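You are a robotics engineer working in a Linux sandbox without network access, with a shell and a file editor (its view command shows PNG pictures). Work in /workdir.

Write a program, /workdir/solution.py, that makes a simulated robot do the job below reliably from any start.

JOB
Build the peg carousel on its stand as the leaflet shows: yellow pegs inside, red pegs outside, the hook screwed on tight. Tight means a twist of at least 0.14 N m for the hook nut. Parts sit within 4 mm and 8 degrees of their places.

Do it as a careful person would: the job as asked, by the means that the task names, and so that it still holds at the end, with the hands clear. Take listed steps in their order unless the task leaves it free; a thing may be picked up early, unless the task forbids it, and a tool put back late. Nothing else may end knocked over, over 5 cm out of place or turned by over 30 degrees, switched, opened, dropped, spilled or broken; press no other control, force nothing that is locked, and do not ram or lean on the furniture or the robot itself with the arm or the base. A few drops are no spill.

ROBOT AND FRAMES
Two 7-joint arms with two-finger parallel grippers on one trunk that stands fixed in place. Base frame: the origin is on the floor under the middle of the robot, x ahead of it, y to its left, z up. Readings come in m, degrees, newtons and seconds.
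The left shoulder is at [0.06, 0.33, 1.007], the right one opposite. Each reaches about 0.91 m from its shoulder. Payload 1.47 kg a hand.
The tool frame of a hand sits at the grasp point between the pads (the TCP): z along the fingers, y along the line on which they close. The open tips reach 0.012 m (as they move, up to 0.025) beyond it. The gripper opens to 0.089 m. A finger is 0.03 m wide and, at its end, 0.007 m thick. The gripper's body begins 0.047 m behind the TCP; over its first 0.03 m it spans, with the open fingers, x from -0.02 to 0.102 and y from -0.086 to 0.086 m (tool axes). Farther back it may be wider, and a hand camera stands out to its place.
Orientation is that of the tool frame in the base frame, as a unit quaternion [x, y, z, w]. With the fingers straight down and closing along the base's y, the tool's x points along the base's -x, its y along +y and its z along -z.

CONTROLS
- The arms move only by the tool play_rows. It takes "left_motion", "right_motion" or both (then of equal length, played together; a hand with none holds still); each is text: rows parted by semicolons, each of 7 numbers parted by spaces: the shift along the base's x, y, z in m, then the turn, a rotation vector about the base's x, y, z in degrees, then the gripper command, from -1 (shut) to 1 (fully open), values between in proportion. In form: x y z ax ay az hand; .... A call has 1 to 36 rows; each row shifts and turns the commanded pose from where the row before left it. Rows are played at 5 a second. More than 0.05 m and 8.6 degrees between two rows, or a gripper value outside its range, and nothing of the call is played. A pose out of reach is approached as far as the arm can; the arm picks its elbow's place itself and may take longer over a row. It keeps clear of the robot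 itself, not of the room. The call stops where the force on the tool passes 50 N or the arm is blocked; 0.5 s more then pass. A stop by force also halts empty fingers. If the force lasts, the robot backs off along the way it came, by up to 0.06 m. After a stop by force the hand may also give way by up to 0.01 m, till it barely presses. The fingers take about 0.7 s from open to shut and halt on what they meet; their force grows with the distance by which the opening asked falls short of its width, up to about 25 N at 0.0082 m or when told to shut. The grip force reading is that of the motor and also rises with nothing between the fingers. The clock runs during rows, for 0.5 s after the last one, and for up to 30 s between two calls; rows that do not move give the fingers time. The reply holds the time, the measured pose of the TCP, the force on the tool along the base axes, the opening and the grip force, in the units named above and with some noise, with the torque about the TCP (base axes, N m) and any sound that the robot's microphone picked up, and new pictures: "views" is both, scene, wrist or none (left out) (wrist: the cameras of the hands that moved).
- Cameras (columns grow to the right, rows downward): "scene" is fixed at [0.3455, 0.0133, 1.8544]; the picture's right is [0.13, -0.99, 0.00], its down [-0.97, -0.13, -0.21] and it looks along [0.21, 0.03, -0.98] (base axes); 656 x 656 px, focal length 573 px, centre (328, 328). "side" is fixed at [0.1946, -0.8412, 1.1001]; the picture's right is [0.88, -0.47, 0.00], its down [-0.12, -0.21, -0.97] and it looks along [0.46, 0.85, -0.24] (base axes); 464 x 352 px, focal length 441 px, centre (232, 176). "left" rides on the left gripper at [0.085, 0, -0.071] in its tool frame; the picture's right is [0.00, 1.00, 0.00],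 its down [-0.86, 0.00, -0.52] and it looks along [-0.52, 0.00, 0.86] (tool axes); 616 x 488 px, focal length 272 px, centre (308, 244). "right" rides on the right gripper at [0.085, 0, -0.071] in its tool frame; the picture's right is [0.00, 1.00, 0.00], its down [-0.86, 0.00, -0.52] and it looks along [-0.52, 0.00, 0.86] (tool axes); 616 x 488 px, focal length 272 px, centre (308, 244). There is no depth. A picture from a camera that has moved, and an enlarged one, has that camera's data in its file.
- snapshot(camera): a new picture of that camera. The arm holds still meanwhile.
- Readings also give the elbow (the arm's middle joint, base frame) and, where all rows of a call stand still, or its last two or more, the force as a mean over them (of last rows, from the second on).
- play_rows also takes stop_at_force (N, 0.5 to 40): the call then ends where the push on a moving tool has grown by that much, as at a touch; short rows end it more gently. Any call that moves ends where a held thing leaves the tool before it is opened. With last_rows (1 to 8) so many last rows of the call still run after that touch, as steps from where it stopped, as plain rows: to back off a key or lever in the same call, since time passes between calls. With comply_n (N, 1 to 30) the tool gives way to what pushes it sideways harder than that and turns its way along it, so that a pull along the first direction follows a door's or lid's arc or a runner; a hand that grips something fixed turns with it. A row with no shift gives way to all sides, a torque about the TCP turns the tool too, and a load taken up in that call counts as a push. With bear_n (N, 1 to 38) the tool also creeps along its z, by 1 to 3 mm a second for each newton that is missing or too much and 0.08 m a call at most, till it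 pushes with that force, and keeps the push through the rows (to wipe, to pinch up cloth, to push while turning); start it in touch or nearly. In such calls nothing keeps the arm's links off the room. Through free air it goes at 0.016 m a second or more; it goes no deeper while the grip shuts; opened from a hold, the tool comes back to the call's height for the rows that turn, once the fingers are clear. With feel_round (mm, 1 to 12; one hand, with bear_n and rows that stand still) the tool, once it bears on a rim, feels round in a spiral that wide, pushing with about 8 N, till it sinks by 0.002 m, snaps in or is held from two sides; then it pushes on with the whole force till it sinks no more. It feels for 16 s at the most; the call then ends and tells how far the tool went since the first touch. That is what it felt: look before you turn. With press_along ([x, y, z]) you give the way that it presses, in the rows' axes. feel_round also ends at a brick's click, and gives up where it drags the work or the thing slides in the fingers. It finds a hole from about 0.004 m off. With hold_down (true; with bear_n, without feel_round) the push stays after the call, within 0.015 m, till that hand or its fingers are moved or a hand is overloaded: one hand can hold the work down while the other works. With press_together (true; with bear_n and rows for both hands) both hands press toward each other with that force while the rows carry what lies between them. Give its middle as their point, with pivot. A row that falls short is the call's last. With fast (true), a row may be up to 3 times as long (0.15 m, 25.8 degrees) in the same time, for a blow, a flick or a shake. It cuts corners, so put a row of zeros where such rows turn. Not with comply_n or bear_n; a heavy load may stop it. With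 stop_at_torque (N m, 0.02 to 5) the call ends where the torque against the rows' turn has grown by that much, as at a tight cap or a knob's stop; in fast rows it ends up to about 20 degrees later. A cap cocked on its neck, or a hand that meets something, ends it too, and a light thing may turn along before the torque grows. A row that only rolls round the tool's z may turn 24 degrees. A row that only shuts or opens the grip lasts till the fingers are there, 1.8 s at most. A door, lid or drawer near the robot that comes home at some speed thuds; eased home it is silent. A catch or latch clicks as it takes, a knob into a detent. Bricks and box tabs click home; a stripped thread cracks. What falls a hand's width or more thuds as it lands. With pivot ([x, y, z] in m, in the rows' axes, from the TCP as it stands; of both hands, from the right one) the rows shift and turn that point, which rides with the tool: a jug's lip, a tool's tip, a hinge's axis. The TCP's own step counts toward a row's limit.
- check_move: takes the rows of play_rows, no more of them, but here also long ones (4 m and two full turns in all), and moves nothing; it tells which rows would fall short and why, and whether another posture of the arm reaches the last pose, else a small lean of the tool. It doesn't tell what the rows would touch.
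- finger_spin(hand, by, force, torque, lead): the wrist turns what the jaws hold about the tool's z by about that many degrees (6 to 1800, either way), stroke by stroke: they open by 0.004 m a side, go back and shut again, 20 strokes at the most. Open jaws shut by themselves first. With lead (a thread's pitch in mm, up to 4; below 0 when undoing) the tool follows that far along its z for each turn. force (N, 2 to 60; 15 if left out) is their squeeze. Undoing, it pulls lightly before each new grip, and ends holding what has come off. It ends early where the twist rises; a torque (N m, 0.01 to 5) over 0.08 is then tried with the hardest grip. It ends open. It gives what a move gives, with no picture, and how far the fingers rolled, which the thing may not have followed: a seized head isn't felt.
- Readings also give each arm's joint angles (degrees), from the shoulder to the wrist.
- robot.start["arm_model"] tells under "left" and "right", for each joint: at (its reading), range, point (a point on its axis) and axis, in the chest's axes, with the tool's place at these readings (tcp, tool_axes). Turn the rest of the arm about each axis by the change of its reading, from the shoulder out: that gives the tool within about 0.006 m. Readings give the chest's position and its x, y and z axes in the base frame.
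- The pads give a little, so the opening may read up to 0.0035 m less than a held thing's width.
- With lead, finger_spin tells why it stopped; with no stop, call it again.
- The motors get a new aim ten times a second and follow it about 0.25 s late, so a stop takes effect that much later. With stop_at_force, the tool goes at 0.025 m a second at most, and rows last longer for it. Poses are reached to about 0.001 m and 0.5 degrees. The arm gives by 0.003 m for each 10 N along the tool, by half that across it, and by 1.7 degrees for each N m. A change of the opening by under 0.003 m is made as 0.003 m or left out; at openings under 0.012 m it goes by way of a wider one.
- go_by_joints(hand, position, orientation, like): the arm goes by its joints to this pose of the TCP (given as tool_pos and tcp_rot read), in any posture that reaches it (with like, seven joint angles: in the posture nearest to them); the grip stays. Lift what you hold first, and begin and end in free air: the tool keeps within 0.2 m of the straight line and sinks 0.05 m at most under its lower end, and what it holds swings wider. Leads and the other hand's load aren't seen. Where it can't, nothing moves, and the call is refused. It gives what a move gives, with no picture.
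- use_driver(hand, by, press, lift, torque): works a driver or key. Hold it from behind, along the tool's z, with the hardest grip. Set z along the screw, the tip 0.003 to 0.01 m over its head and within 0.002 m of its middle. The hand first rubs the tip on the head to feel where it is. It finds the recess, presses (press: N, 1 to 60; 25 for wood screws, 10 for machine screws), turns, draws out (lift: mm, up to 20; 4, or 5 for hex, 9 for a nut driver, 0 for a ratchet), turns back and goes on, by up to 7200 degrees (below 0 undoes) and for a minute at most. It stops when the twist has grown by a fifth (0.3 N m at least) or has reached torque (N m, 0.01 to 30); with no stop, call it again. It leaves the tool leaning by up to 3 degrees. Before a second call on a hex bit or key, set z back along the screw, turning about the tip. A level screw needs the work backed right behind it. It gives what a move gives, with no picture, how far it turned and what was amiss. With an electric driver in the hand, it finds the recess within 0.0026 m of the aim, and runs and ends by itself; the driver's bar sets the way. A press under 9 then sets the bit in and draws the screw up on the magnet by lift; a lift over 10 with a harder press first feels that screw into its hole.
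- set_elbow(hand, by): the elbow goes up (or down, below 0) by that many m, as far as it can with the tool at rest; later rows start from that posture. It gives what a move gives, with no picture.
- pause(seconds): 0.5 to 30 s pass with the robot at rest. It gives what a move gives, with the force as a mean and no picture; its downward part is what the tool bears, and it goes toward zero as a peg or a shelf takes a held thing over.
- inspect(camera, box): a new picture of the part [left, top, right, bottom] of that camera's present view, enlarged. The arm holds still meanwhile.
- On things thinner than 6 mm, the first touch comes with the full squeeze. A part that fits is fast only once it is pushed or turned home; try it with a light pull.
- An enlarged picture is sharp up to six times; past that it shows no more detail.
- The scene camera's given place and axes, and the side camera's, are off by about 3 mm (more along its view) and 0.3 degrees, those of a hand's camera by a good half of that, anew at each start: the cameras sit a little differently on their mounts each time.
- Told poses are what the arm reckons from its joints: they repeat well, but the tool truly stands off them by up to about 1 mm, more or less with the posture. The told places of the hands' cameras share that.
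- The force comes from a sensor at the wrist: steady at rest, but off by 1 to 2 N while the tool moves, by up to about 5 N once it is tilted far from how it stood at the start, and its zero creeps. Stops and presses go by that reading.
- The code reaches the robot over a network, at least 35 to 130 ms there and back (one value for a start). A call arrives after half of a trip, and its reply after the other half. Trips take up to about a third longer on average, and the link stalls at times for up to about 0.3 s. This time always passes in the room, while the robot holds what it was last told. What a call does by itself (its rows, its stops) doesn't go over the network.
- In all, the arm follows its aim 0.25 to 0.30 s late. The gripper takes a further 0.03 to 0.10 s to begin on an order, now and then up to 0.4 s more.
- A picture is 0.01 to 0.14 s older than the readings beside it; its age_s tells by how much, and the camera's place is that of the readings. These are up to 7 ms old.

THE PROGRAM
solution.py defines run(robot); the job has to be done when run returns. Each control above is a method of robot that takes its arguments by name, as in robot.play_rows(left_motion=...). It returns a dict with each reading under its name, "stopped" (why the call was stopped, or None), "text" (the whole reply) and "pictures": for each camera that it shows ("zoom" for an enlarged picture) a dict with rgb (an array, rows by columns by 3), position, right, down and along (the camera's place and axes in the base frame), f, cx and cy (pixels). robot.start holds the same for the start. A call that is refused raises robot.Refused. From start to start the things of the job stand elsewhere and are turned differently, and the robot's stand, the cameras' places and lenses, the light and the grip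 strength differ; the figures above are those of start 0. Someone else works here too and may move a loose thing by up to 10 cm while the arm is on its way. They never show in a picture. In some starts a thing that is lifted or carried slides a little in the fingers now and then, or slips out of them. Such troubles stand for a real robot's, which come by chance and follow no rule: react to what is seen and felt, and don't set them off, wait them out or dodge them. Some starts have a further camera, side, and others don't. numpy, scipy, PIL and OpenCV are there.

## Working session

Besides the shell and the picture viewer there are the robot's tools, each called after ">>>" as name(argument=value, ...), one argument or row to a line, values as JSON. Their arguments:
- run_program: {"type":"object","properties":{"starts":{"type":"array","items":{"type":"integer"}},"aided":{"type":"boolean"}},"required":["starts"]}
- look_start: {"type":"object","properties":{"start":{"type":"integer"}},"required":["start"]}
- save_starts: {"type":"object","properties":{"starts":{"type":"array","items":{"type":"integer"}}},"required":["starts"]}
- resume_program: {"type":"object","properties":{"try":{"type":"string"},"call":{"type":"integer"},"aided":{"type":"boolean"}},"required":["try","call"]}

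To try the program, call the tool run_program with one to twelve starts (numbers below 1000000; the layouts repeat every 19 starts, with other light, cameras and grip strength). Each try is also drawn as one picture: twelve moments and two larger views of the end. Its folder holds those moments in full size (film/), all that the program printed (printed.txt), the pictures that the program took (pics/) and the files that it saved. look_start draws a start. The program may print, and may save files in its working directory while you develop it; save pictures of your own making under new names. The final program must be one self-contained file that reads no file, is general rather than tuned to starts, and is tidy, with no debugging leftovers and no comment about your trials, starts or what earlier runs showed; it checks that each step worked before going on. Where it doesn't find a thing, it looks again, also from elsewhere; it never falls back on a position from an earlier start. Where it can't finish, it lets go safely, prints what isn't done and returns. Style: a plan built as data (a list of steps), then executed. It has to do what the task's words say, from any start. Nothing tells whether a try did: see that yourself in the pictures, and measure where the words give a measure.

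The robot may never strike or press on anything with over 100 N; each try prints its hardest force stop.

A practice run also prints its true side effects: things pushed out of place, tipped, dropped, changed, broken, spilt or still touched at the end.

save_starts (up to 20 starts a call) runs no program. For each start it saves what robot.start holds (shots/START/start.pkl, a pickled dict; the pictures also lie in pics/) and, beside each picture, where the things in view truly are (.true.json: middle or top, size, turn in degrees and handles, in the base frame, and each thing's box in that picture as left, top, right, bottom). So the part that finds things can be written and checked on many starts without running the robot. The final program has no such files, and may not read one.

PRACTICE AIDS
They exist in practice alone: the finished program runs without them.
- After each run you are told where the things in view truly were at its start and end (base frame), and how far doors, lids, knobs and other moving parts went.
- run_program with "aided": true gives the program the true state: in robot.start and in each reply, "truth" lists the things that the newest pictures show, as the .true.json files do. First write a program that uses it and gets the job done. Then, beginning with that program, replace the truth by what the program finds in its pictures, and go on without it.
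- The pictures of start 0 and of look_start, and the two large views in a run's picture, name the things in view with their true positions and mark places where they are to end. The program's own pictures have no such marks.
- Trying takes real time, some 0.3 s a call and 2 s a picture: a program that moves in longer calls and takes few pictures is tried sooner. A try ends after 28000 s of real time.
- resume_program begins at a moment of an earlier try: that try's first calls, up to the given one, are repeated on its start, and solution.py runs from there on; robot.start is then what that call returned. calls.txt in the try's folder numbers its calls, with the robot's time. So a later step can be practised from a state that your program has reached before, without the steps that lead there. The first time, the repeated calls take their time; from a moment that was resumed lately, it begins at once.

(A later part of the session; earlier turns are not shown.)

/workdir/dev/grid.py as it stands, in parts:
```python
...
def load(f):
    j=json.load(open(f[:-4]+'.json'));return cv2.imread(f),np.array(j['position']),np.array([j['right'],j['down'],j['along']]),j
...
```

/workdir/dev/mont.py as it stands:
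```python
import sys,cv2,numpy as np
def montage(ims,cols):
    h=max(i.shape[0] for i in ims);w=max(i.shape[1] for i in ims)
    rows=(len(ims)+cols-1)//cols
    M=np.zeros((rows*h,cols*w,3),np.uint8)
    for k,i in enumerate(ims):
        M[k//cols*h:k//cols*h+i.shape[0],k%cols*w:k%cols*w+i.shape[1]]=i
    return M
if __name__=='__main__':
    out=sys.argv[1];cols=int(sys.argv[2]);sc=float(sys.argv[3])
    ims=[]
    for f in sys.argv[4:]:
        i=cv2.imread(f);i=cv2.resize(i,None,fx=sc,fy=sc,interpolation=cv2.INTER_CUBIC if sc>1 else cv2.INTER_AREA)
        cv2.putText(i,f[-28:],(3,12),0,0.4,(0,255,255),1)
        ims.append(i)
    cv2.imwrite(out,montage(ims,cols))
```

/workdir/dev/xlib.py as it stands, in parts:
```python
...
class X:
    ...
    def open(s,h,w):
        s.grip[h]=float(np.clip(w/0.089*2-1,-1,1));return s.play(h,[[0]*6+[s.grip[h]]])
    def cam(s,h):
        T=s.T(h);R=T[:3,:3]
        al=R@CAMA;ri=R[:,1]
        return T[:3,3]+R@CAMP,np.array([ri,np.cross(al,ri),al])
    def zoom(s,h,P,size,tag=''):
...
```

View /workdir/dev/m0.png

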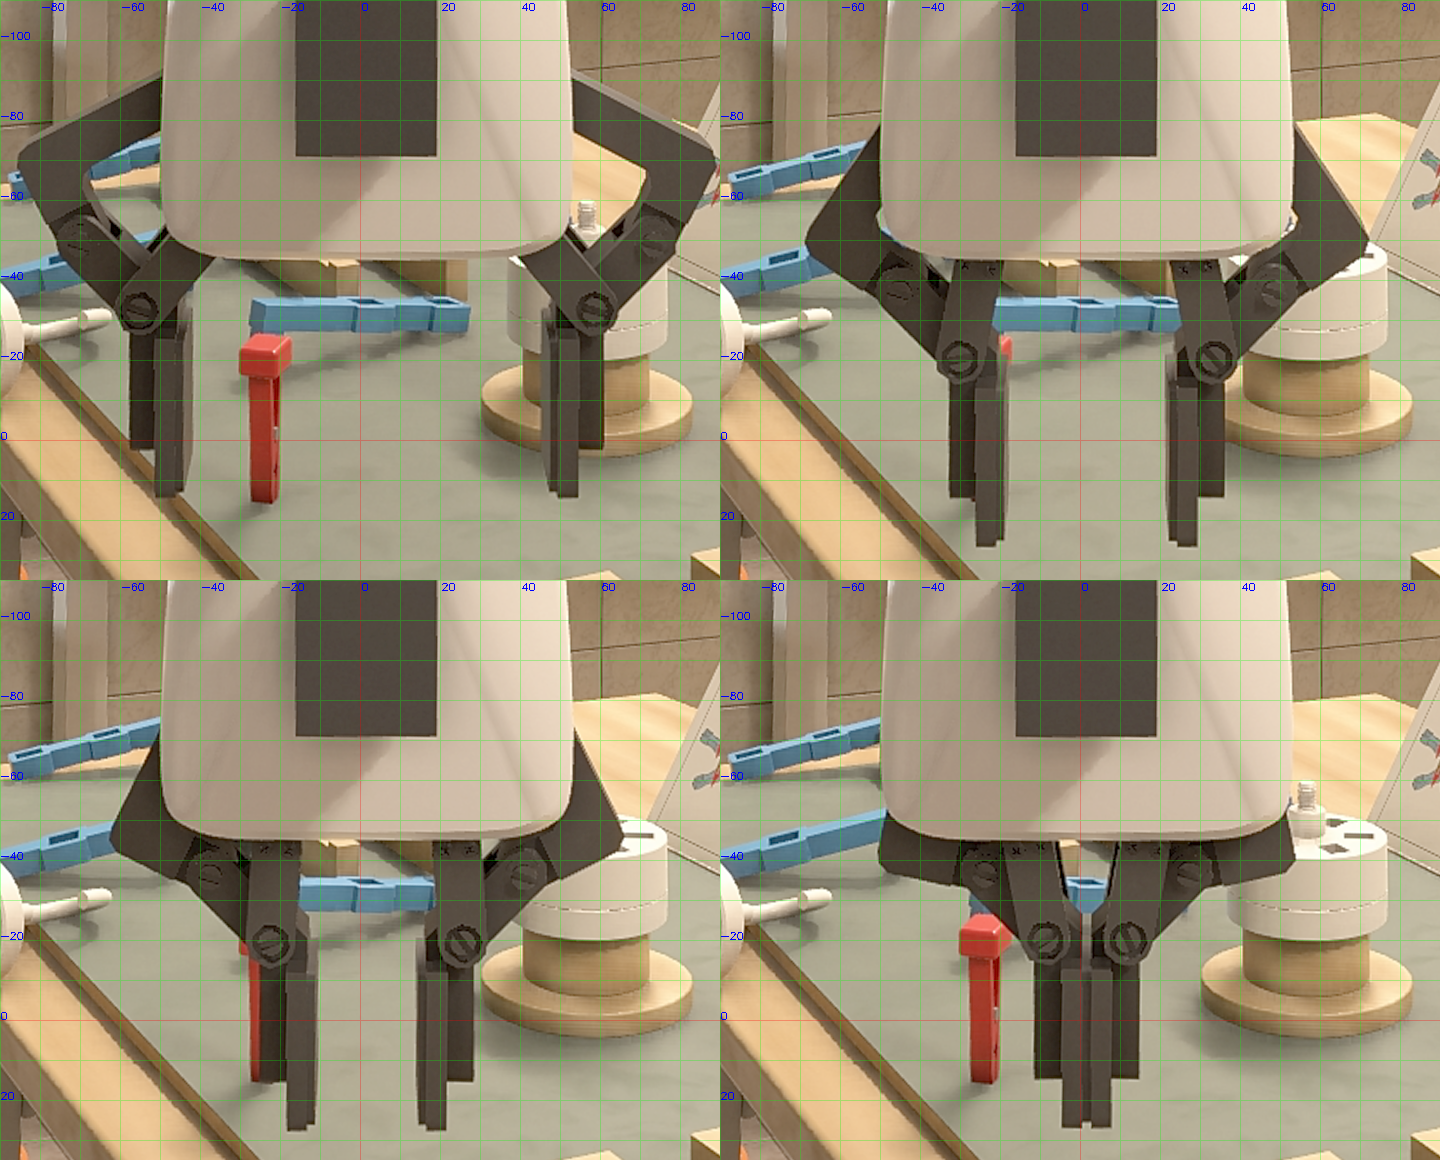

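View /workdir/dev/m1.png

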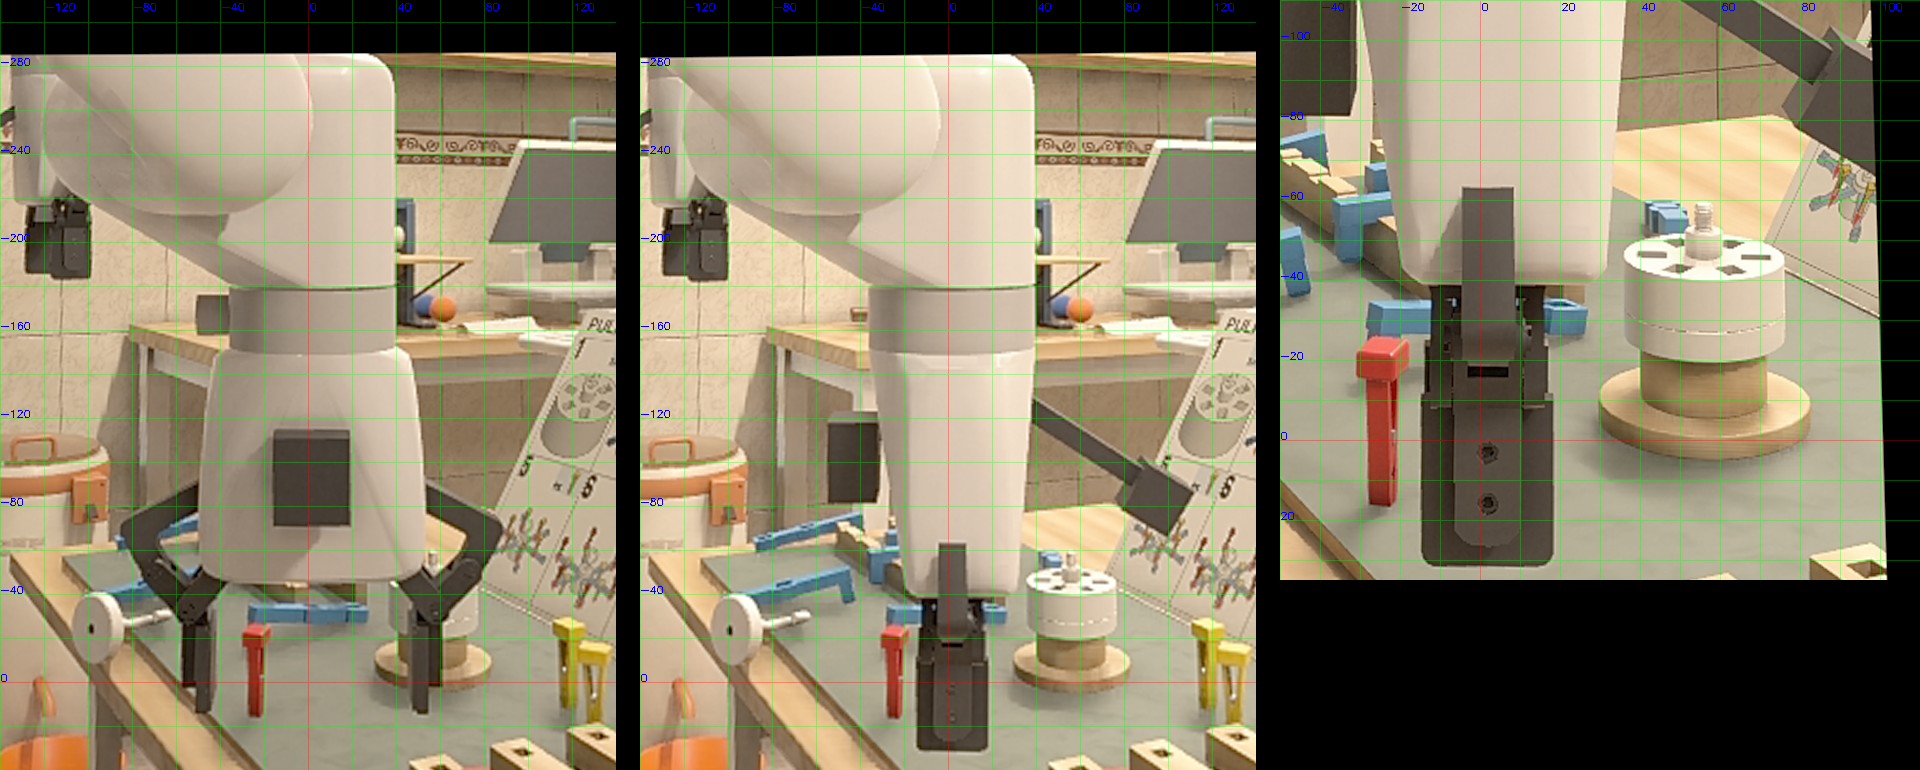

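```bash
cd /workdir; cat > dev/ortho_all.py <<'E'
import sys;sys.path.insert(0,'dev')
from grid import *;from mont import montage
# hub position per start: brightest low-saturation round blob via template at z=0.80
out=[];H={}
for s in range(19):
    im,c,R,j=load(f'shots/{s}/pics/000_scene.png')
    x,y=np.meshgrid(np.arange(1.0,0.3,-.001),np.arange(.65,-.65,-.001),indexing='ij')
    def o(z):
        q=(np.dstack([x,y,0*x+z])-c)@R.T
        return cv2.remap(im,(j['cx']-.5+j['f']*q[...,0]/q[...,2]).astype('f4'),(j['cy']-.5+j['f']*q[...,1]/q[...,2]).astype('f4'),cv2.INTER_LINEAR)
    g=o(0.803)[...,0].astype('f4')
    u,v=np.meshgrid(np.arange(-45,46),np.arange(-45,46));r=np.hypot(u,v)
    best=None
    for a in range(0,60,5):
        t=(r<34).astype('f4')
        for k in range(6):
            b=np.radians(a+60*k);t[(abs(u*np.sin(b)+v*np.cos(b)-22)<6.5)&(abs(u*np.cos(b)-v*np.sin(b))<5)]=0
        m=cv2.matchTemplate(g,t,cv2.TM_CCOEFF_NORMED);_,mx,_,l=cv2.minMaxLoc(m)
        if best is None or mx>best[0]: best=(mx,a,l[1]+45,l[0]+45)
    i,k=best[2:];print(s,'%.2f'%best[0],best[1],'%.3f %.3f'%(x[i,k],y[i,k]))
    H[s]=(x[i,k],y[i,k])
    b=cv2.copyMakeBorder(o(0.755),200,200,200,200,0)[i+200-330:i+200+240,k+200-600:k+200+600]
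    b=cv2.resize(b,None,fx=.4,fy=.4,interpolation=cv2.INTER_AREA);cv2.putText(b,str(s),(5,20),0,.7,(0,255,255),2);out.append(b)
cv2.imwrite('dev/m0.png',montage(out,4));pickle.dump(H,open('dev/hubs.pkl','wb'))
E
python3 dev/ortho_all.py
```

```text
0 0.86 30 0.690 -0.013
1 0.88 30 0.686 0.048
2 0.88 30 0.686 -0.103
3 0.87 30 0.580 0.038
4 0.87 30 0.687 0.037
5 0.87 30 0.695 0.046
6 0.86 30 0.635 -0.054
7 0.86 30 0.626 0.087
8 0.86 30 0.643 -0.003
9 0.87 30 0.636 -0.005
10 0.88 30 0.628 -0.008
11 0.87 30 0.582 0.047
12 0.85 30 0.580 0.033
13 0.73 30 0.681 -0.046
14 0.88 30 0.681 0.040
15 0.86 30 0.578 -0.060
16 0.87 30 0.580 -0.007
17 0.86 30 0.634 0.043
18 0.86 30 0.574 -0.010
```

View /workdir/dev/m0.png

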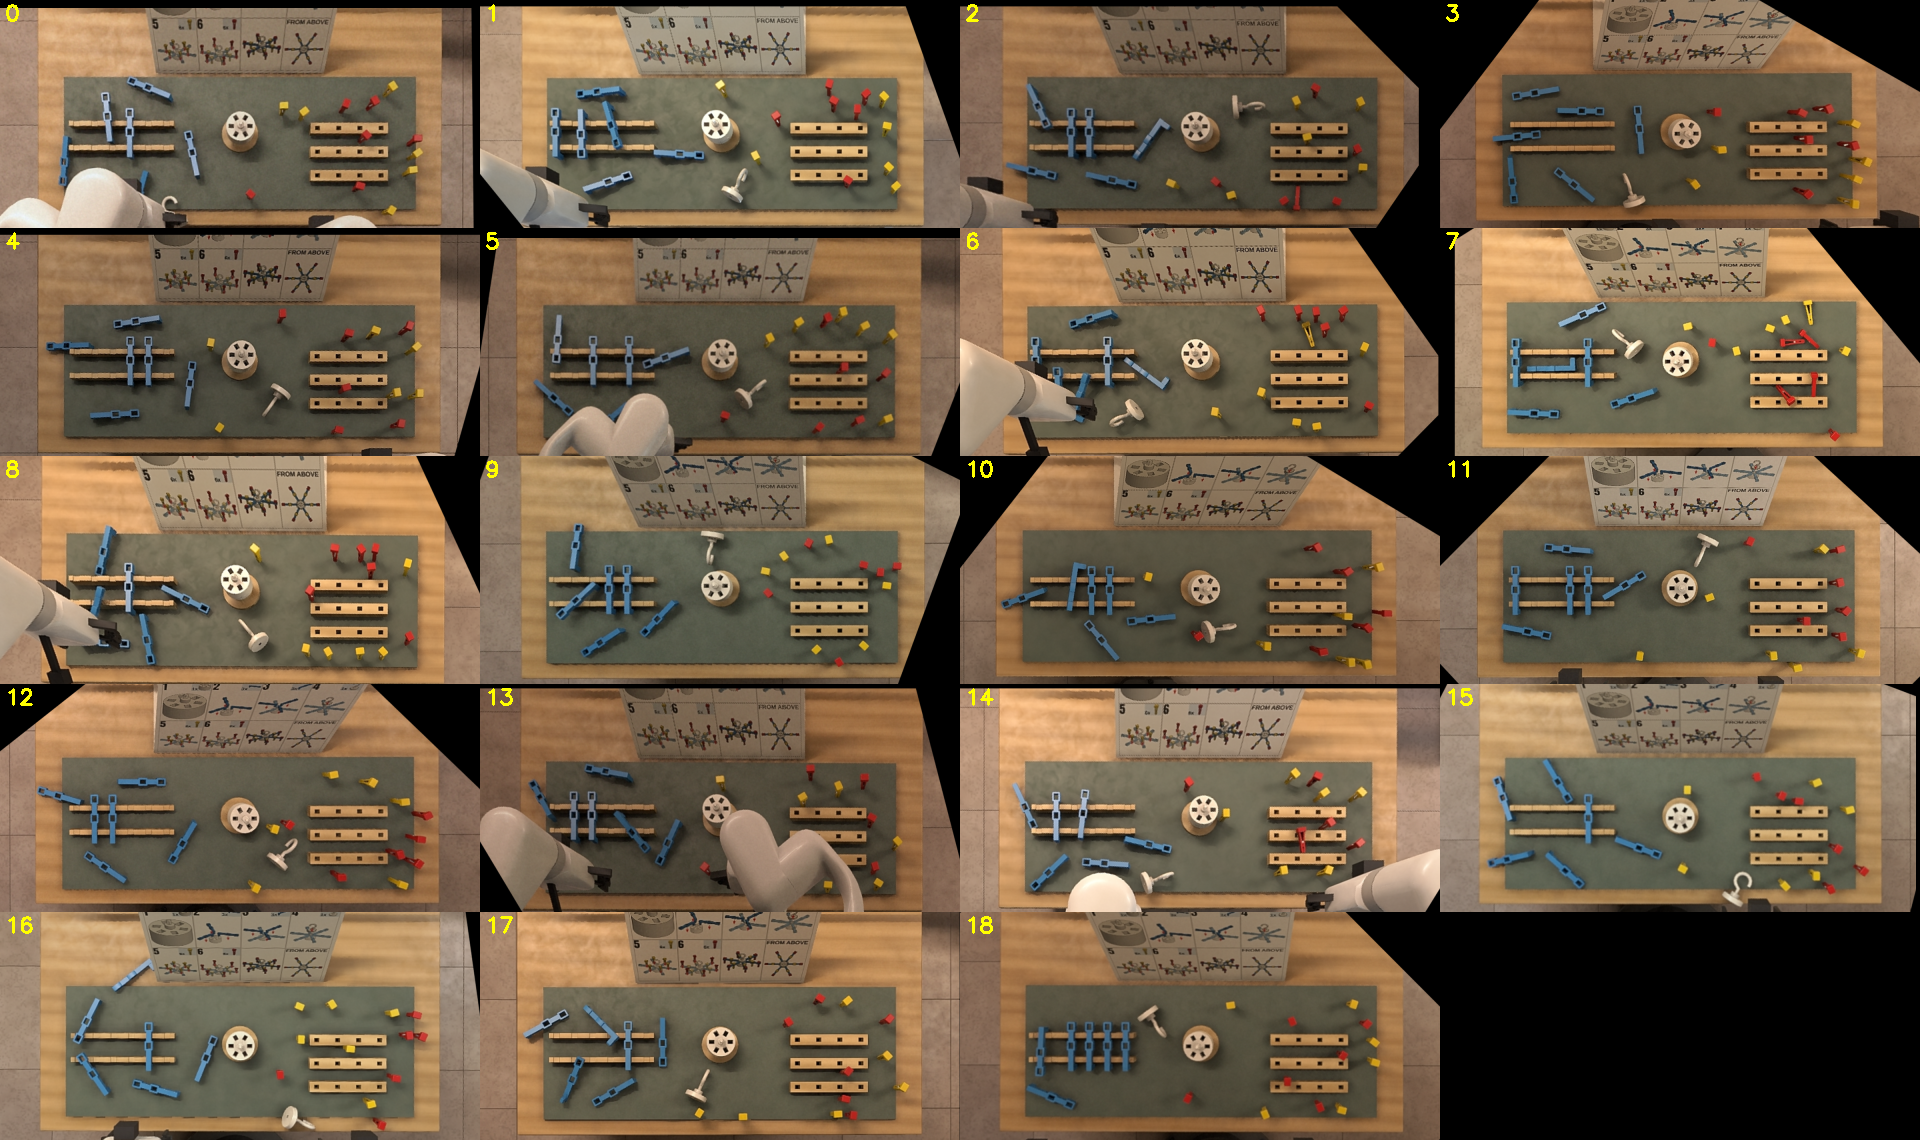

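```bash
cd /workdir; mkdir -p src; cat > src/00_base.py <<'E'
"""Builds the peg carousel: six arms into the hub, the hook nut onto its stud, then the pegs.

Every part is found by fitting its shape to the pictures, picked with a grip that also suits its
place (passed from hand to hand where it lies the wrong way round), measured again in the fingers,
set in by touch and looked at afterwards. Lengths are in metres, the parts' drawings in millimetres.
"""
import itertools
from dataclasses import dataclass, field
from functools import cached_property, lru_cache

import cv2
import numpy as np
from scipy.spatial import ConvexHull, cKDTree
from scipy.spatial.transform import Rotation

MM = 0.001
UP = np.array([0.0, 0.0, 1.0])
HANDS = ("left", "right")
OTHER = {"left": "right", "right": "left"}


class Setback(Exception):
    """A step did not work; it can be tried again after a new look."""


# ---------------------------------------------------------------- poses (4 x 4 matrices)

def unit(v):
    return np.asarray(v, float) / np.linalg.norm(v)


def pose(rotation=None, position=(0, 0, 0)):
    T = np.eye(4)
    T[:3, 3] = position
    if rotation is not None:
        T[:3, :3] = rotation
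    return T


def inverse(T):
    return pose(T[:3, :3].T, -T[:3, :3].T @ T[:3, 3])


def carry(T, points):
    return np.asarray(points, float) @ T[:3, :3].T + T[:3, 3]


def spin(vector):
    """The rotation matrix of a rotation vector in radians."""
    return cv2.Rodrigues(np.asarray(vector, float))[0]


def turn(yaw=0.0, pitch=0.0, roll=0.0):
    """Turns about z, then the new y, then the new x, in degrees."""
    a, b, c = np.radians([yaw, pitch, roll])
    return spin([0, 0, a]) @ spin([0, b, 0]) @ spin([c, 0, 0])


def turn_between(A, B):
    """The rotation vector, in base axes, that takes orientation A to B."""
    return Rotation.from_matrix(B[:3, :3] @ A[:3, :3].T).as_rotvec()


def degrees_between(A, B):
    return np.degrees(np.linalg.norm(turn_between(A, B)))


def shifted(T, by):
    return pose(T[:3, :3], T[:3, 3] + by)


def raised(T, by):
    return shifted(T, UP * by)


def nudged(T, twist):
    """T shifted and turned about its own origin, both in base axes."""
    return pose(spin(twist[3:]) @ T[:3, :3], T[:3, 3] + twist[:3])


def twist_between(A, B):
    return np.r_[B[:3, 3] - A[:3, 3], turn_between(A, B)]


def blend(A, B, share):
    return nudged(A, share * twist_between(A, B))


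def cross_matrix(v):
    return np.array([[0, -v[2], v[1]], [v[2], 0, -v[0]], [-v[1], v[0], 0]])


def twist_map(frame, point):
    """Takes a twist of a frame, in its own axes, to the twist in base axes of a point riding on it."""
    R = frame[:3, :3]
    return np.block([[R, -cross_matrix(point - frame[:3, 3]) @ R], [np.zeros((3, 3)), R]])


def stiffness(shift, degrees):
    """The inverse covariance of a pose that is known to within these amounts."""
    spread = np.r_[np.broadcast_to(shift, 3), np.radians(np.broadcast_to(degrees, 3))]
    return np.diag(spread ** -2.0)


def heading(v):
    return np.degrees(np.arctan2(v[1], v[0]))


def lean(v):
    """Degrees between a unit vector and straight up."""
    return np.degrees(np.arccos(np.clip(v[2], -1, 1)))
E
cat > src/10_shapes.py <<'E'


# ---------------------------------------------------------------- shapes

class Shape:
    """A union of convex pieces, each given by the points (in mm) that span it."""

    def __init__(self, pieces, spacing=2.0):
        self.hulls = [ConvexHull(np.asarray(points, float) * MM) for points in pieces]
        self.spacing = spacing * MM
        planes = [np.unique(hull.equations.round(7), axis=0) for hull in self.hulls]
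        self.first = np.cumsum([0] + [len(p) for p in planes[:-1]])
        self.planes = np.vstack(planes).astype(np.float32)
        self.corners = np.vstack([hull.points[hull.vertices] for hull in self.hulls])
        self.middle = (self.corners.min(0) + self.corners.max(0)) / 2
        self.radius = np.linalg.norm(self.corners - self.middle, axis=1).max()

    def distance(self, points):
        """How far each point is outside at the least; negative inside."""
        heights = self.planes[:, :3] @ points.T.astype(np.float32) + self.planes[:, 3:]
        return np.maximum.reduceat(heights, self.first).min(0)

    def first_hit(self, eye, points):
        """Where the ray from the eye through each point (at 1) enters the shape; inf if it misses."""
        rays = points - eye
        hit = np.full(len(points), np.inf)
        miss = np.linalg.norm(np.cross(rays, self.middle - eye), axis=1)
        near = np.flatnonzero(miss < self.radius * np.linalg.norm(rays, axis=1))
        if len(near):
            slope = self.planes[:, :3] @ rays[near].T.astype(np.float32)
            slope[slope == 0] = 1e-12
            at = -(self.planes[:, :3] @ eye.astype(np.float32) + self.planes[:, 3])[:, None] / slope
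            enter = np.maximum.reduceat(np.where(slope < 0, at, 0), self.first)
            leave = np.minimum.reduceat(np.where(slope > 0, at, np.inf), self.first)
            hit[near] = np.where(enter < leave, enter, np.inf).min(0)
        return hit

    @cached_property
    def edges(self):
        """Samples along the outer edges: point, direction and the normals of both faces."""
        samples = []
        for hull in self.hulls:
            for face, neighbours in enumerate(hull.neighbors):
                for corner, other in enumerate(neighbours):
                    one, two = hull.equations[face, :3], hull.equations[other, :3]
                    if other < face or one @ two > 0.9999:
                        continue
                    a, b = hull.points[np.delete(hull.simplices[face], corner)]
                    count = int(np.linalg.norm(b - a) / self.spacing + 0.63)
                    samples += [(a + (b - a) * (k + 0.5) / count, unit(b - a), one, two) for k in range(count)]
        point, along, one, two = np.array(samples).transpose(1, 0, 2)
        free = np.ones(len(point), bool)
        for face, other in ((one, two), (two, one)):
            inward = face * (face * other).sum(1, keepdims=True) - other
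            inward /= np.linalg.norm(inward, axis=1, keepdims=True)
            free &= self.distance(point + 0.05 * MM * face + 0.1 * MM * inward) > 0
        return point[free], along[free], one[free], two[free]

    @cached_property
    def cloud(self):
        """Points that cover the surface, about one and a half spacings apart."""
        points = []
        for hull in self.hulls:
            for a, b, c in hull.points[hull.simplices]:
                n = int(max(map(np.linalg.norm, (b - a, c - a, c - b))) / self.spacing) + 1
                i, j = np.triu_indices(n + 1)
                points.append(a + np.outer(i, b - a) / n + np.outer(j - i, c - a) / n)
        points = np.vstack(points)
        points = points[self.distance(points) > -0.05 * MM]
        outermost = np.argsort(-np.linalg.norm(points - self.middle, axis=1))
        return thinned(points[outermost], 1.5 * self.spacing)


def thinned(points, cell):
    return points[np.unique(np.floor(points / cell + 0.5), axis=0, return_index=True)[1]]


def box(xs, ys, zs):
    return np.array(list(itertools.product(xs, ys, zs)), float)


def circle(radius, sides, start=0.0, end=360.0):
    angles = np.radians(np.linspace(start, end, sides + 1))
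    return radius * np.c_[np.cos(angles), np.sin(angles)]


def prism(outline, zs):
    return np.array([(x, y, z) for x, y in outline for z in zs], float)


def lathe(profile, sides=32):
    return np.vstack([prism(circle(radius, sides)[:-1], [z]) for radius, z in profile])


def arm_shape(bar=6.0, high=12.0, back=7.0, inner=54.0, outer=100.0, hole=(8.0, 6.0), frame=(11.5, 9.5),
              tenon=(6.0, 5.0, 20.0)):
    """Origin where the tenon meets the bar; x along the bar, z up."""
    pieces = [box((-back, inner - hole[0]), (-bar, bar), (0, high)),
              box((inner + hole[0], outer - hole[0]), (-bar, bar), (0, high)),
              box((-tenon[0], tenon[0]), (-tenon[1], tenon[1]), (-tenon[2], 1))]
    corner = np.array(frame) - 2 + circle(2, 2, 0, 90)
    rim = np.vstack([corner * sign for sign in itertools.product((1, -1), repeat=2)])
    for middle, axis, sign in itertools.product((inner, outer), (0, 1), (1, -1)):
        wall = rim.copy()
        wall[:, axis] = sign * np.maximum(rim[:, axis], hole[axis])
        pieces.append(prism(wall + (middle, 0), (0, high)))
    return Shape(pieces)


def peg_shape(head=(10.0, 8.0, 11.0), radius=1.8, half=4.5, top=7.0, waist=(5.0, 28.0), toe=(5.0, 45.0),
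              tip=(3.5, 50.0)):
    """Origin under the head's middle; x along the head's long side, z up."""
    ball = np.array([turn(a, b)[:, 0] for a in range(0, 360, 30) for b in range(-90, 91, 30)]) * radius
    core = box((radius - head[0], head[0] - radius), (radius - head[1], head[1] - radius), (radius, head[2] - radius))
    sections = [box((-w, w), (-half, half), [-z]) for w, z in ((top, -1), waist, toe, tip)]
    return Shape([(core[:, None] + ball).reshape(-1, 3), np.vstack(sections[:2]), np.vstack(sections[1:])], 1.5)


def hook_shape(disc=(24.0, 10.0), boss=(9.0, 18.0), wire=3.2, stem=28.0, ring=(0.0, 47.0, 16.0), span=(-55.0, 200.0)):
    """Origin under the disc's middle; z along the stem, x toward the ring's closed side."""
    arc = circle(ring[2], 12, *span) + ring[:2]
    path = np.vstack([(0, boss[1] - 1), (0, stem), arc])
    steps = np.diff(path, axis=0)
    steps /= np.linalg.norm(steps, axis=1, keepdims=True)
    ways = np.vstack([steps[:1], steps[1:] + steps[:-1], steps[-1:]])
    hoops = [[(x - u * way[1], v, z + u * way[0]) for u, v in circle(wire, 12)[:-1]]
             for (x, z), way in zip(path, map(unit, ways))]
    return Shape([lathe([(disc[0] - 0.8, 0), (disc[0], 0.8), (disc[0], disc[1] - 0.5), (disc[0] - 0.5, disc[1])]),
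                  lathe([(boss[0], disc[1] - 1), (boss[0], boss[1] - 1), (boss[0] - 1, boss[1])], 16),
                  *[a + b for a, b in zip(hoops, hoops[1:])]], 2.0)


def hub_shape(radius=34.0, at=22.0, slot=(6.5, 5.3), boss=(8.0, 13.0), stud=(4.0, 24.0), deep=54.0):
    """Origin in the middle of the top face; x toward a slot. Its edges are the rims of that face."""
    shape = Shape([lathe([(radius, -35), (radius, 0)], 48), lathe([(boss[0], -1), boss], 16),
                   lathe([(stud[0], 0), stud], 12), lathe([(26, -deep), (26, -30)], 16),
                   lathe([(44, -deep), (44, 9 - deep)], 24)])
    samples = [(radius * turn(a)[:, 0], turn(a)[:, 1], UP, turn(a)[:, 0]) for a in range(0, 360, 5)]
    for place, side, share in itertools.product(range(0, 360, 60), range(4), np.linspace(-0.75, 0.75, 6)):
        out, along = turn(place + 90 * side).T[:2]
        point = at * turn(place)[:, 0] + slot[side % 2] * out + share * slot[1 - side % 2] * along
        samples.append((point, along, UP, -out))
    point, *directions = np.array(samples).transpose(1, 0, 2)
    shape.edges = (point * MM, *directions)
    return shape
E
python3 - <<'E'
import json,glob,pickle,numpy as np,cv2
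H=pickle.load(open('dev/hubs.pkl','rb'))
for s in range(0,19):
    d=pickle.load(open(f'shots/{s}/start.pkl','rb'));out=[]
    for cam in('scene','left','right'):
        p=d['pictures'][cam];R=np.array([p['right'],p['down'],p['along']])
        def col(P):
            q=R@(np.array(P)-p['position']);u,v=int(p['cx']+p['f']*q[0]/q[2]),int(p['cy']+p['f']*q[1]/q[2])
            if not(0<=u<p['rgb'].shape[1] and 0<=v<p['rgb'].shape[0]):return None
            return p['rgb'][v,u]
        hx,hy=H[s]
        m=[c for c in(col([hx+a,hy+b,.749]) for a in np.arange(-.15,.1,.02) for b in np.arange(-.15,.15,.02)) if c is not None]
        w=[c for c in(col([hx+a,hy+b,.74]) for a in (-.215,-.21) for b in np.arange(-.3,.3,.02)) if c is not None]
        out.append('%s mat %s wood %s'%(cam[0],np.median(m,0).astype(int) if m else '-',np.median(w,0).astype(int) if w else '-'))
    print(s,' | '.join(out))
E
```

```text
0 s mat [98 95 81] wood [163 126  83] | l mat [132 121  94] wood [231 167 113] | r mat [143 134 106] wood [252 190 126]
1 s mat [111 108  90] wood [189 150  99] | l mat [99 95 73] wood [185 137  89] | r mat [116 107  85] wood [185 141  91]
2 s mat [76 71 57] wood [134  95  59] | l mat [101  98  78] wood [187 141  93] | r mat [96 93 77] wood [169 129  88]
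3 s mat [78 72 54] wood [141  93  53] | l mat [95 89 71] wood [167 118  74] | r mat [94 88 70] wood [166 117  73]
4 s mat [76 74 61] wood [134  98  63] | l mat [83 75 59] wood [162 118  78] | r mat [104  94  75] wood [185 131  84]
5 s mat [77 73 58] wood [141 104  66] | l mat [102  94  76] wood [185 137  90] | r mat [88 80 62] wood [142 100  62]
6 s mat [102  94  72] wood [177 127  77] | l mat [117 111  87] wood [204 150  93] | r mat [124 111  85] wood [206 149  95]
7 s mat [109 106  83] wood [193 141  82] | l mat [120 116  92] wood [212 161 105] | r mat [107 107  86] wood [185 145  94]
8 s mat [113 107  85] wood [190 141  89] | l mat [112 107  84] wood [190 142  92] | r mat [105  97  75] wood [165 121  77]
9 s mat [86 89 73] wood [153 118  75] | l mat [89 88 71] wood [161 125  84] | r mat [106 101  83] wood [195 150 101]
10 s mat [79 75 58] wood [142 100  58] | l mat [83 79 62] wood [152 114  70] | r mat [88 84 67] wood [160 119  75]
11 s mat [88 88 71] wood [155 116  70] | l mat [126 125 100] wood [209 162 103] | r mat [117 116  95] wood [202 155  98]
12 s mat [88 84 68] wood [161 111  68] | l mat [93 87 69] wood [165 118  74] | r mat [119 108  86] wood [197 141  87]
13 s mat [80 73 58] wood [128  89  57] | l mat [90 83 68] wood [161 115  75] | r mat [90 84 69] wood [157 113  74]
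14 s mat [109 104  85] wood [193 144  94] | l mat [144 137 111] wood [253 193 131] | r mat [120 106  81] wood [209 148  92]
15 s mat [95 98 81] wood [163 125  77] | l mat [120 119  99] wood [201 153 103] | r mat [164 151 121] wood [253 190 121]
16 s mat [100 102  84] wood [177 135  82] | l mat [116 109  85] wood [197 140  86] | r mat [130 126 105] wood [211 159 103]
17 s mat [97 92 72] wood [168 119  71] | l mat [99 92 71] wood [180 135  86] | r mat [124 119  95] wood [201 152  99]
18 s mat [79 74 58] wood [145 100  58] | l mat [97 89 66] wood [169 117  69] | r mat [96 90 71] wood [163 115  69]
```

```bash
cd /workdir; python3 - <<'E'
import json,glob,pickle,numpy as np,cv2
H=pickle.load(open('dev/hubs.pkl','rb'))
S=300
img=np.zeros((900,1000,3));cnt=np.zeros((900,1000))
def add(px):
    f=px.astype(float)+10
    u=np.log(f[:,0]/f[:,1]);v=np.log(f[:,2]/f[:,1])
    i=np.clip((300-v*S).astype(int),0,899);k=np.clip((400+u*S).astype(int),0,999)
    np.add.at(cnt,(i,k),1);np.add.at(img,(i,k),px)
for s in range(19):
    d=pickle.load(open(f'shots/{s}/start.pkl','rb'))
    for cam in('scene','left','right'):
        p=d['pictures'][cam];R=np.array([p['right'],p['down'],p['along']]);h,w=p['rgb'].shape[:2]
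        v,u=np.mgrid[:h,:w];ray=np.dstack([(u-p['cx'])/p['f'],(v-p['cy'])/p['f'],u*0+1])@R
        P=p['position']+ray*((.76-p['position'][2])/ray[...,2:]);hx,hy=H[s]
        m=(P[...,0]>hx-.22)&(P[...,0]<hx+.13)&(abs(P[...,1]-hy)<.5)
        add(cv2.GaussianBlur(p['rgb'],(0,0),.7)[m])
for f in glob.glob('runs/004*/pics/*zoom.png')[:]:
    add(cv2.GaussianBlur(cv2.imread(f)[...,::-1].copy(),(0,0),.7).reshape(-1,3))
cnt=cv2.GaussianBlur(cnt,(0,0),1.5);img=cv2.GaussianBlur(img,(0,0),1.5)
o=(img/np.maximum(cnt,1e-6)[...,None]);a=np.clip(np.log1p(cnt*3)/2,0,1)[...,None];o=(o*a+255*(1-a)).astype('u1')[...,::-1].copy()
cs=np.log10(cnt+1e-3)
for l in(0,1,2,3): cv2.drawContours(o,cv2.findContours((cs>l).astype('u1'),cv2.RETR_LIST,1)[0],-1,(0,0,0),1)
for a in np.arange(-2,2.1,.25):
    cv2.line(o,(int(400+a*S),0),(int(400+a*S),900),(160,160,160));cv2.putText(o,'%.2f'%a,(int(400+a*S),12),0,.4,0)
    cv2.line(o,(0,int(300-a*S)),(1000,int(300-a*S)),(160,160,160));cv2.putText(o,'%.2f'%a,(0,int(300-a*S)),0,.4,0)
cv2.imwrite('dev/m0.png',o)
E
```

```text
(no output)
```

View /workdir/dev/m0.png

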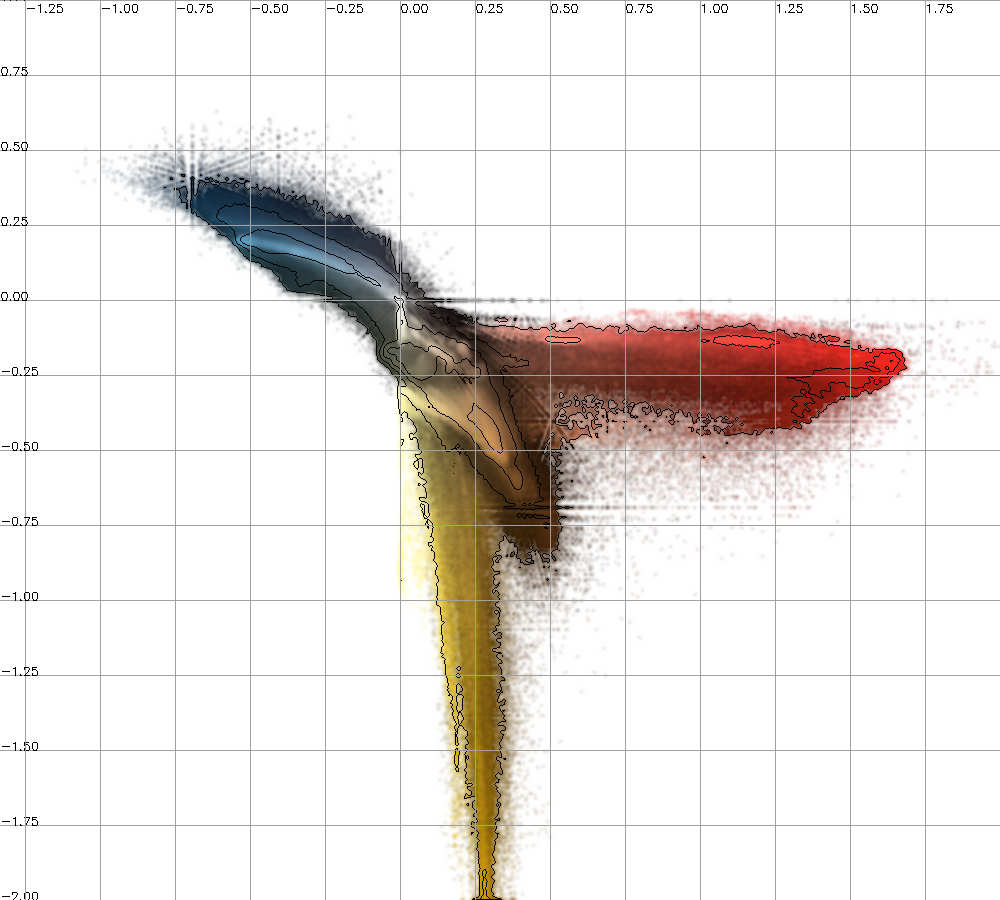

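```bash
cd /workdir; cat > src/20_vision.py <<'E'


# ---------------------------------------------------------------- pictures

def ramp(value, low, high):
    return np.clip((value - low) / (high - low), 0, 1)


def sample(image, pixels):
    """The image's values at pixel places given as a grid (..., ..., 2)."""
    return cv2.remap(image, (pixels - 0.5).astype(np.float32), None, cv2.INTER_LINEAR, borderMode=cv2.BORDER_REPLICATE)


@dataclass
class Mount:
    """How a camera truly sits, relative to its told pose, and how far a view may still be off."""
    offset: np.ndarray
    doubt: float


class View:
    """One picture with its camera; blockers are the robot's own bodies as (shape, pose)."""

    def __init__(self, picture, mount, blockers=()):
        self.mount, self.blockers = mount, blockers
        axes = np.column_stack([picture["right"], picture["down"], picture["along"]])
        self.told = pose(Rotation.from_matrix(axes).as_matrix(), picture["position"])
        self.f, self.centre = picture["f"], np.array([picture["cx"], picture["cy"]])
        self.rgb = cv2.GaussianBlur(picture["rgb"].astype(np.float32), (0, 0), 0.7)
        self.size = np.array(self.rgb.shape[1::-1])
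        self.maps = {}

    @property
    def pose(self):
        return self.told @ self.mount.offset

    @property
    def eye(self):
        return self.pose[:3, 3]

    def project(self, points):
        local = carry(inverse(self.pose), points)
        depth = np.maximum(local[..., 2], 1e-3)
        return self.centre + self.f * local[..., :2] / depth[..., None], depth

    def rays(self, pixels):
        flat = (pixels - self.centre) / self.f
        return np.concatenate([flat, np.ones_like(flat[..., :1])], -1) @ self.pose[:3, :3].T

    def at_height(self, pixels, z):
        rays = self.rays(pixels)
        return self.eye + rays * (z - self.eye[2]) / np.minimum(rays[..., 2:], -1e-6)

    def shows(self, points, others=(), border=3):
        """Which points lie in the picture, hidden neither by the robot nor by the other bodies."""
        pixels, depth = self.project(points)
        seen = (depth > 0.03) & (pixels > border).all(1) & (pixels < self.size - border).all(1)
        for shape, T in (*self.blockers, *others):
            if seen.any():
                back = inverse(T)
                seen[seen] = shape.first_hit(carry(back, self.eye), carry(back, points[seen])) > 0.997
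        return seen

    def colour(self, name):
        """A map from 0 to 1 of how much each pixel has the named colour."""
        if name not in self.maps:
            red, green, blue = np.moveaxis(np.log(self.rgb + 10), -1, 0)
            warm, cool = red - green, blue - green
            if name == "blue":
                value = ramp(cool - warm, -0.08, 0.10)
            elif name == "red":
                value = ramp(warm + 0.8 * cool, 0.22, 0.45)
            elif name == "yellow":
                value = ramp(-cool - 1.3 * warm, 0.35, 0.65)
            elif name == "wood":
                value = ramp(warm - cool, 0.42, 0.56) * ramp(warm + 0.8 * cool, 0.3, 0.15) * (1 - self.colour("yellow"))
            elif name == "mat":
                value = ramp(abs(warm - 0.03), 0.16, 0.10) * ramp(abs(cool + 0.21), 0.16, 0.09)
            elif name == "white":
                mat = blue[self.colour("mat") > 0.8]
                level = np.percentile(mat if mat.size > 2000 else blue, 40)
                value = ramp(blue - level, 0.3, 0.6) * ramp(cool, -0.32, -0.22) * ramp(cool - warm, 0.03, -0.03)
                value *= ramp(warm, 0.3, 0.2)
            else:
                value = ramp(blue - np.percentile(blue, 97), -1.0, 0.0)
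            self.maps[name] = value.astype(np.float32)
        return self.maps[name]


# ---------------------------------------------------------------- fitting a shape to pictures

@dataclass
class Sighting:
    """A thing's pose as one view has it: information matrix and the share of its outline that matches."""
    view: View
    pose: np.ndarray
    information: np.ndarray = field(default_factory=lambda: np.zeros((6, 6)))
    matched: int = 0
    expected: int = 0


def visible_edges(shape, T, view, others, stride):
    """The edge samples in sight: their points, outward picture normals and which are on the outline."""
    point, along, one, two = (a[::stride] for a in shape.edges)
    eye = carry(inverse(T), view.eye)
    sight = eye - point
    sight /= np.linalg.norm(sight, axis=1, keepdims=True)
    facing = np.array([(one * sight).sum(1), (two * sight).sum(1)])
    rim = facing.prod(0) < 0
    keep = (rim | (facing.min(0) > 0.2) & ((one * two).sum(1) < 0.5)) & (abs((along * sight).sum(1)) < 0.97)
    point, along, one, two, sight, rim = (a[keep] for a in (point, along, one, two, sight, rim))
    out = np.cross(along, sight)
    out *= np.sign((out * (two + one * rim[:, None])).sum(1, keepdims=True)) / np.linalg.norm(out, axis=1, keepdims=True)
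    beside = shape.first_hit(eye, point + 0.2 * MM * out)
    outline = np.isinf(shape.first_hit(eye, point + 1.0 * MM * out)) & np.isinf(beside) & rim
    world = carry(T, point)
    keep = beside > 0.99
    keep[keep] = view.shows(world[keep], others)
    pixels = view.project(world[keep])[0]
    tangent = view.project(carry(T, point + MM * along)[keep])[0] - pixels
    normal = tangent[:, ::-1] * (1, -1) / np.linalg.norm(tangent, axis=1, keepdims=True)
    normal *= np.sign(((view.project(carry(T, point + MM * out)[keep])[0] - pixels) * normal).sum(1, keepdims=True))
    return world[keep], normal, outline[keep]


def nearest_peak(strength, offsets, width, least):
    """Per row, the offset of the peak that is strongest once weighted toward zero; NaN for none."""
    middle = strength[:, 1:-1]
    peaks = (middle >= strength[:, :-2]) & (middle > strength[:, 2:]) & (middle > least)
    worth = np.where(peaks, middle * np.exp(-0.5 * (offsets[1:-1] / width) ** 2), -1)
    rows, best = np.arange(len(strength)), worth.argmax(1) + 1
    before, top, after = (strength[rows, best + k] for k in (-1, 0, 1))
    between = 0.5 * (before - after) / np.minimum(before - 2 * top + after, -1e-9)
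    return np.where(peaks.any(1), offsets[best] + between * (offsets[1] - offsets[0]), np.nan)


def edge_offsets(view, colour, pixels, normal, reach):
    """Pixels from each sample to the picture's edge: where a colour ends or, with no colour, any edge."""
    offsets = np.linspace(-reach, reach, 2 * int(np.clip(1.5 * reach, 6, 24)) + 1)
    gap = max(1.0, offsets[1] - offsets[0]) * (1.2 if colour else 0.7)
    places = pixels[:, None] + offsets[:, None] * normal[:, None]
    image = view.colour(colour) if colour else view.rgb
    step = sample(image, places - gap * normal[:, None]) - sample(image, places + gap * normal[:, None])
    if colour:
        return nearest_peak(step, offsets, 0.7 * reach, 0.25)
    return nearest_peak(np.linalg.norm(step, axis=2), offsets, 0.6 * reach, 7.0)


def measure(shape, colour, sighting, others, reach, stride=1):
    """Updates a sighting's information from the edges within reach (m); returns the pull on its pose.

    With no reach the final, fine search is made, which takes the creases too.
    """
    view, T = sighting.view, sighting.pose
    world, normal, outline = visible_edges(shape, T, view, others, stride)
    sighting.information, sighting.matched, sighting.expected = np.zeros((6, 6)), 0, 0
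    if len(world) < 8:
        return np.zeros(6)
    pixels, depth = view.project(world)
    scale = view.f / np.median(depth)
    if colour == "light":
        outline[:] = True
    span = max(3.0, (reach or 0.6 * MM) * scale)
    offset = edge_offsets(view, colour if reach else None, pixels, normal, span)
    if reach:
        offset[~outline] = np.nan
    close = abs(offset) < max(1.2, 0.35 * MM * scale)
    if not reach:
        close &= sample(view.colour(colour), (pixels - 0.7 * span * normal)[None])[0] > 0.4
    sighting.matched, sighting.expected = int((close & outline).sum()), int(outline.sum())
    found = np.isfinite(offset)
    if found.sum() < 8:
        return np.zeros(6)
    offset, world, normal, pixels, depth = (a[found] for a in (offset, world, normal, pixels, depth))
    pull = np.c_[normal * view.f, -((pixels - view.centre) * normal).sum(1)] / depth[:, None] @ view.pose[:3, :3].T
    slope = np.c_[pull, np.cross(world - T[:3, 3], pull)]
    noise = np.hypot(1.5, 0.3 * MM * scale)
    weight = stride / noise ** 2 / (1 + (offset / (0.3 * span)) ** 2) ** 2
    sighting.information = slope.T @ (slope * weight[:, None])
    return slope.T @ (weight * offset)


@dataclass
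class Fit:
    pose: np.ndarray
    sightings: list

    @property
    def expected(self):
        return sum(s.expected for s in self.sightings)

    @property
    def score(self):
        """The share of the outline in sight that the pictures bear out."""
        return sum(s.matched for s in self.sightings) / (self.expected + 5)


def fit(shape, colour, T, views, others=(), reaches=(4, 3, 2, 1, 0, 0, 0), prior=None, stride=1):
    """Refines pose T on the views; each view may be off by its mount's doubt. Reaches are in mm."""
    first, prior = T, stiffness(0.02, 30) if prior is None else prior
    sightings = [Sighting(view, T) for view in views]
    for reach in reaches:
        damping = stiffness(0.01, 12)
        total, pull, ties = prior + damping, prior @ twist_between(T, first), []
        for s in sightings:
            own = measure(shape, colour, s, others, reach * MM, stride) + s.information @ twist_between(T, s.pose)
            tie = stiffness(s.view.mount.doubt, 200 * s.view.mount.doubt)
            give = np.linalg.inv(s.information + tie)
            total = total + tie - tie @ give @ tie
            pull = pull + tie @ give @ own
            ties.append((give @ own, give @ tie))
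        step = np.linalg.solve(total, pull)
        for s, (own, follow) in zip(sightings, ties):
            s.pose = nudged(T, own + follow @ step)
        T = nudged(T, step)
    return Fit(T, sightings)
E
cat > dev/common.py <<'E'
import sys,glob,json,pickle,os,time
for _f in sorted(glob.glob('/workdir/src/*.py')): exec(compile(open(_f).read(),_f,'exec'))
sys.path.insert(0,'/workdir/dev')
from mont import montage
np.set_printoptions(precision=4,suppress=True,linewidth=170)
def picture(f):
    j=json.load(open(f[:-4]+'.json'));j['rgb']=cv2.imread(f)[...,::-1].copy();return j
def draw(view,items,sc=1,im=None):
    im=cv2.resize(view.rgb[...,::-1].astype('u1'),None,fx=sc,fy=sc,interpolation=cv2.INTER_CUBIC) if im is None else im
    for shape,T,*rest in items:
        w,n,o=visible_edges(shape,T,view,rest[0] if rest else (),1)
        for p,k in zip(view.project(w)[0],o): cv2.circle(im,tuple(((p*sc-.5)*16).astype(int)),12,(0,255,0) if k else (255,0,255),-1,cv2.LINE_AA,4)
    return im
def ypr(T): return np.round(Rotation.from_matrix(T[:3,:3]).as_euler('ZYX',degrees=True),2)
E
cat > dev/dims0.py <<'E'
exec(open('/workdir/dev/common.py').read())
d='runs/004_start0/pics/%03d_zoom.png'
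ML=Mount(np.eye(4),0.003);MR=Mount(np.eye(4),0.003)
S={'hub':(hub_shape(),'light',pose(turn(30),[.68,-.007,.803]),[12,14,17,19],ML),
'arm':(arm_shape(),'blue',pose(turn(0),[.6225,.258,.772]),[23,26,28,31,33,36],ML),
'peg':(peg_shape(),'red',pose(turn(48),[.523,-.034,.799]),[57,59,62,64],MR),
'hook':(hook_shape(),'white',pose(turn(22)@turn(0,105,0)@turn(90),[.465,.148,.763]),[42,44,47,49,52],ML)}
ims=[];out={}
for k,(sh,col,T,ids,M) in S.items():
    t=time.time();print(k,len(sh.edges[0]),len(sh.planes),len(sh.cloud),time.time()-t)
    vs=[View(picture(d%i),M) for i in ids];t=time.time()
    F=fit(sh,col,T,vs,reaches=(8,8,6,4,4,3,2,1,1,0,0,0))
    print(F.pose[:3,3],ypr(F.pose),F.score,time.time()-t)
    for s in F.sightings: print('   ',twist_between(F.pose,s.pose)[:3]*1000,s.matched,s.expected)
    ims+=[draw(s.view,[(sh,s.pose)]) for s in F.sightings[1:4]]
    out[k]=F.pose
cv2.imwrite('dev/m0.png',montage(ims,3));pickle.dump(out,open('dev/p0.pkl','wb'))
E
python3 dev/dims0.py
```

```text
hub 216 126 3288 0.1923213005065918
[ 0.6797 -0.0066  0.8149] [29.91 -0.3   0.36] 0.5924308588064047 0.0956871509552002
    [ 2.4369 -1.6786  3.0541] 142 173
    [ 0.4774 -1.148   3.1231] 124 163
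    [ 0.0096 -0.697   2.9132] 131 160
    [-2.9351  3.5433 -8.8105] 10 186
arm 870 98 921 0.04297137260437012
[0.623  0.2599 0.7714] [-0.12  0.11  0.  ] 0.85437541750167 0.17596125602722168
    [ 0.6718  1.6746 -0.0729] 205 252
    [-1.6353  0.3509 -0.3119] 224 263
    [-1.6873 -0.1263 -0.1843] 172 216
    [ 0.3727  0.9203 -0.1602] 270 281
    [ 1.0744 -1.2902  0.5394] 221 263
    [ 1.213  -1.4846  0.1673] 187 217
peg 698 128 669 0.025211811065673828
[ 0.5225 -0.0346  0.7994] [48.28 -0.17 -0.05] 0.9839449541284404 0.0644841194152832
    [-0.7241 -0.4229 -0.9903] 50 50
    [-0.8455 -0.9078 -0.4918] 128 128
    [0.2903 1.3968 1.047 ] 126 126
    [ 1.267  -0.0818  0.4421] 125 127
hook 1264 376 905 0.11786103248596191
[0.4575 0.1464 0.7779] [113.03  17.31  92.24] 0.3084004602991945 0.14164519309997559
    [ 0.9369  9.7837 -7.0641] 38 183
    [ 8.7712  4.3356 -4.0099] 43 176
    [-2.5953  1.6938  9.8244] 78 176
    [  2.6225 -11.1249   1.9534] 63 167
    [-9.8969 -4.7153 -0.3817] 46 162
```

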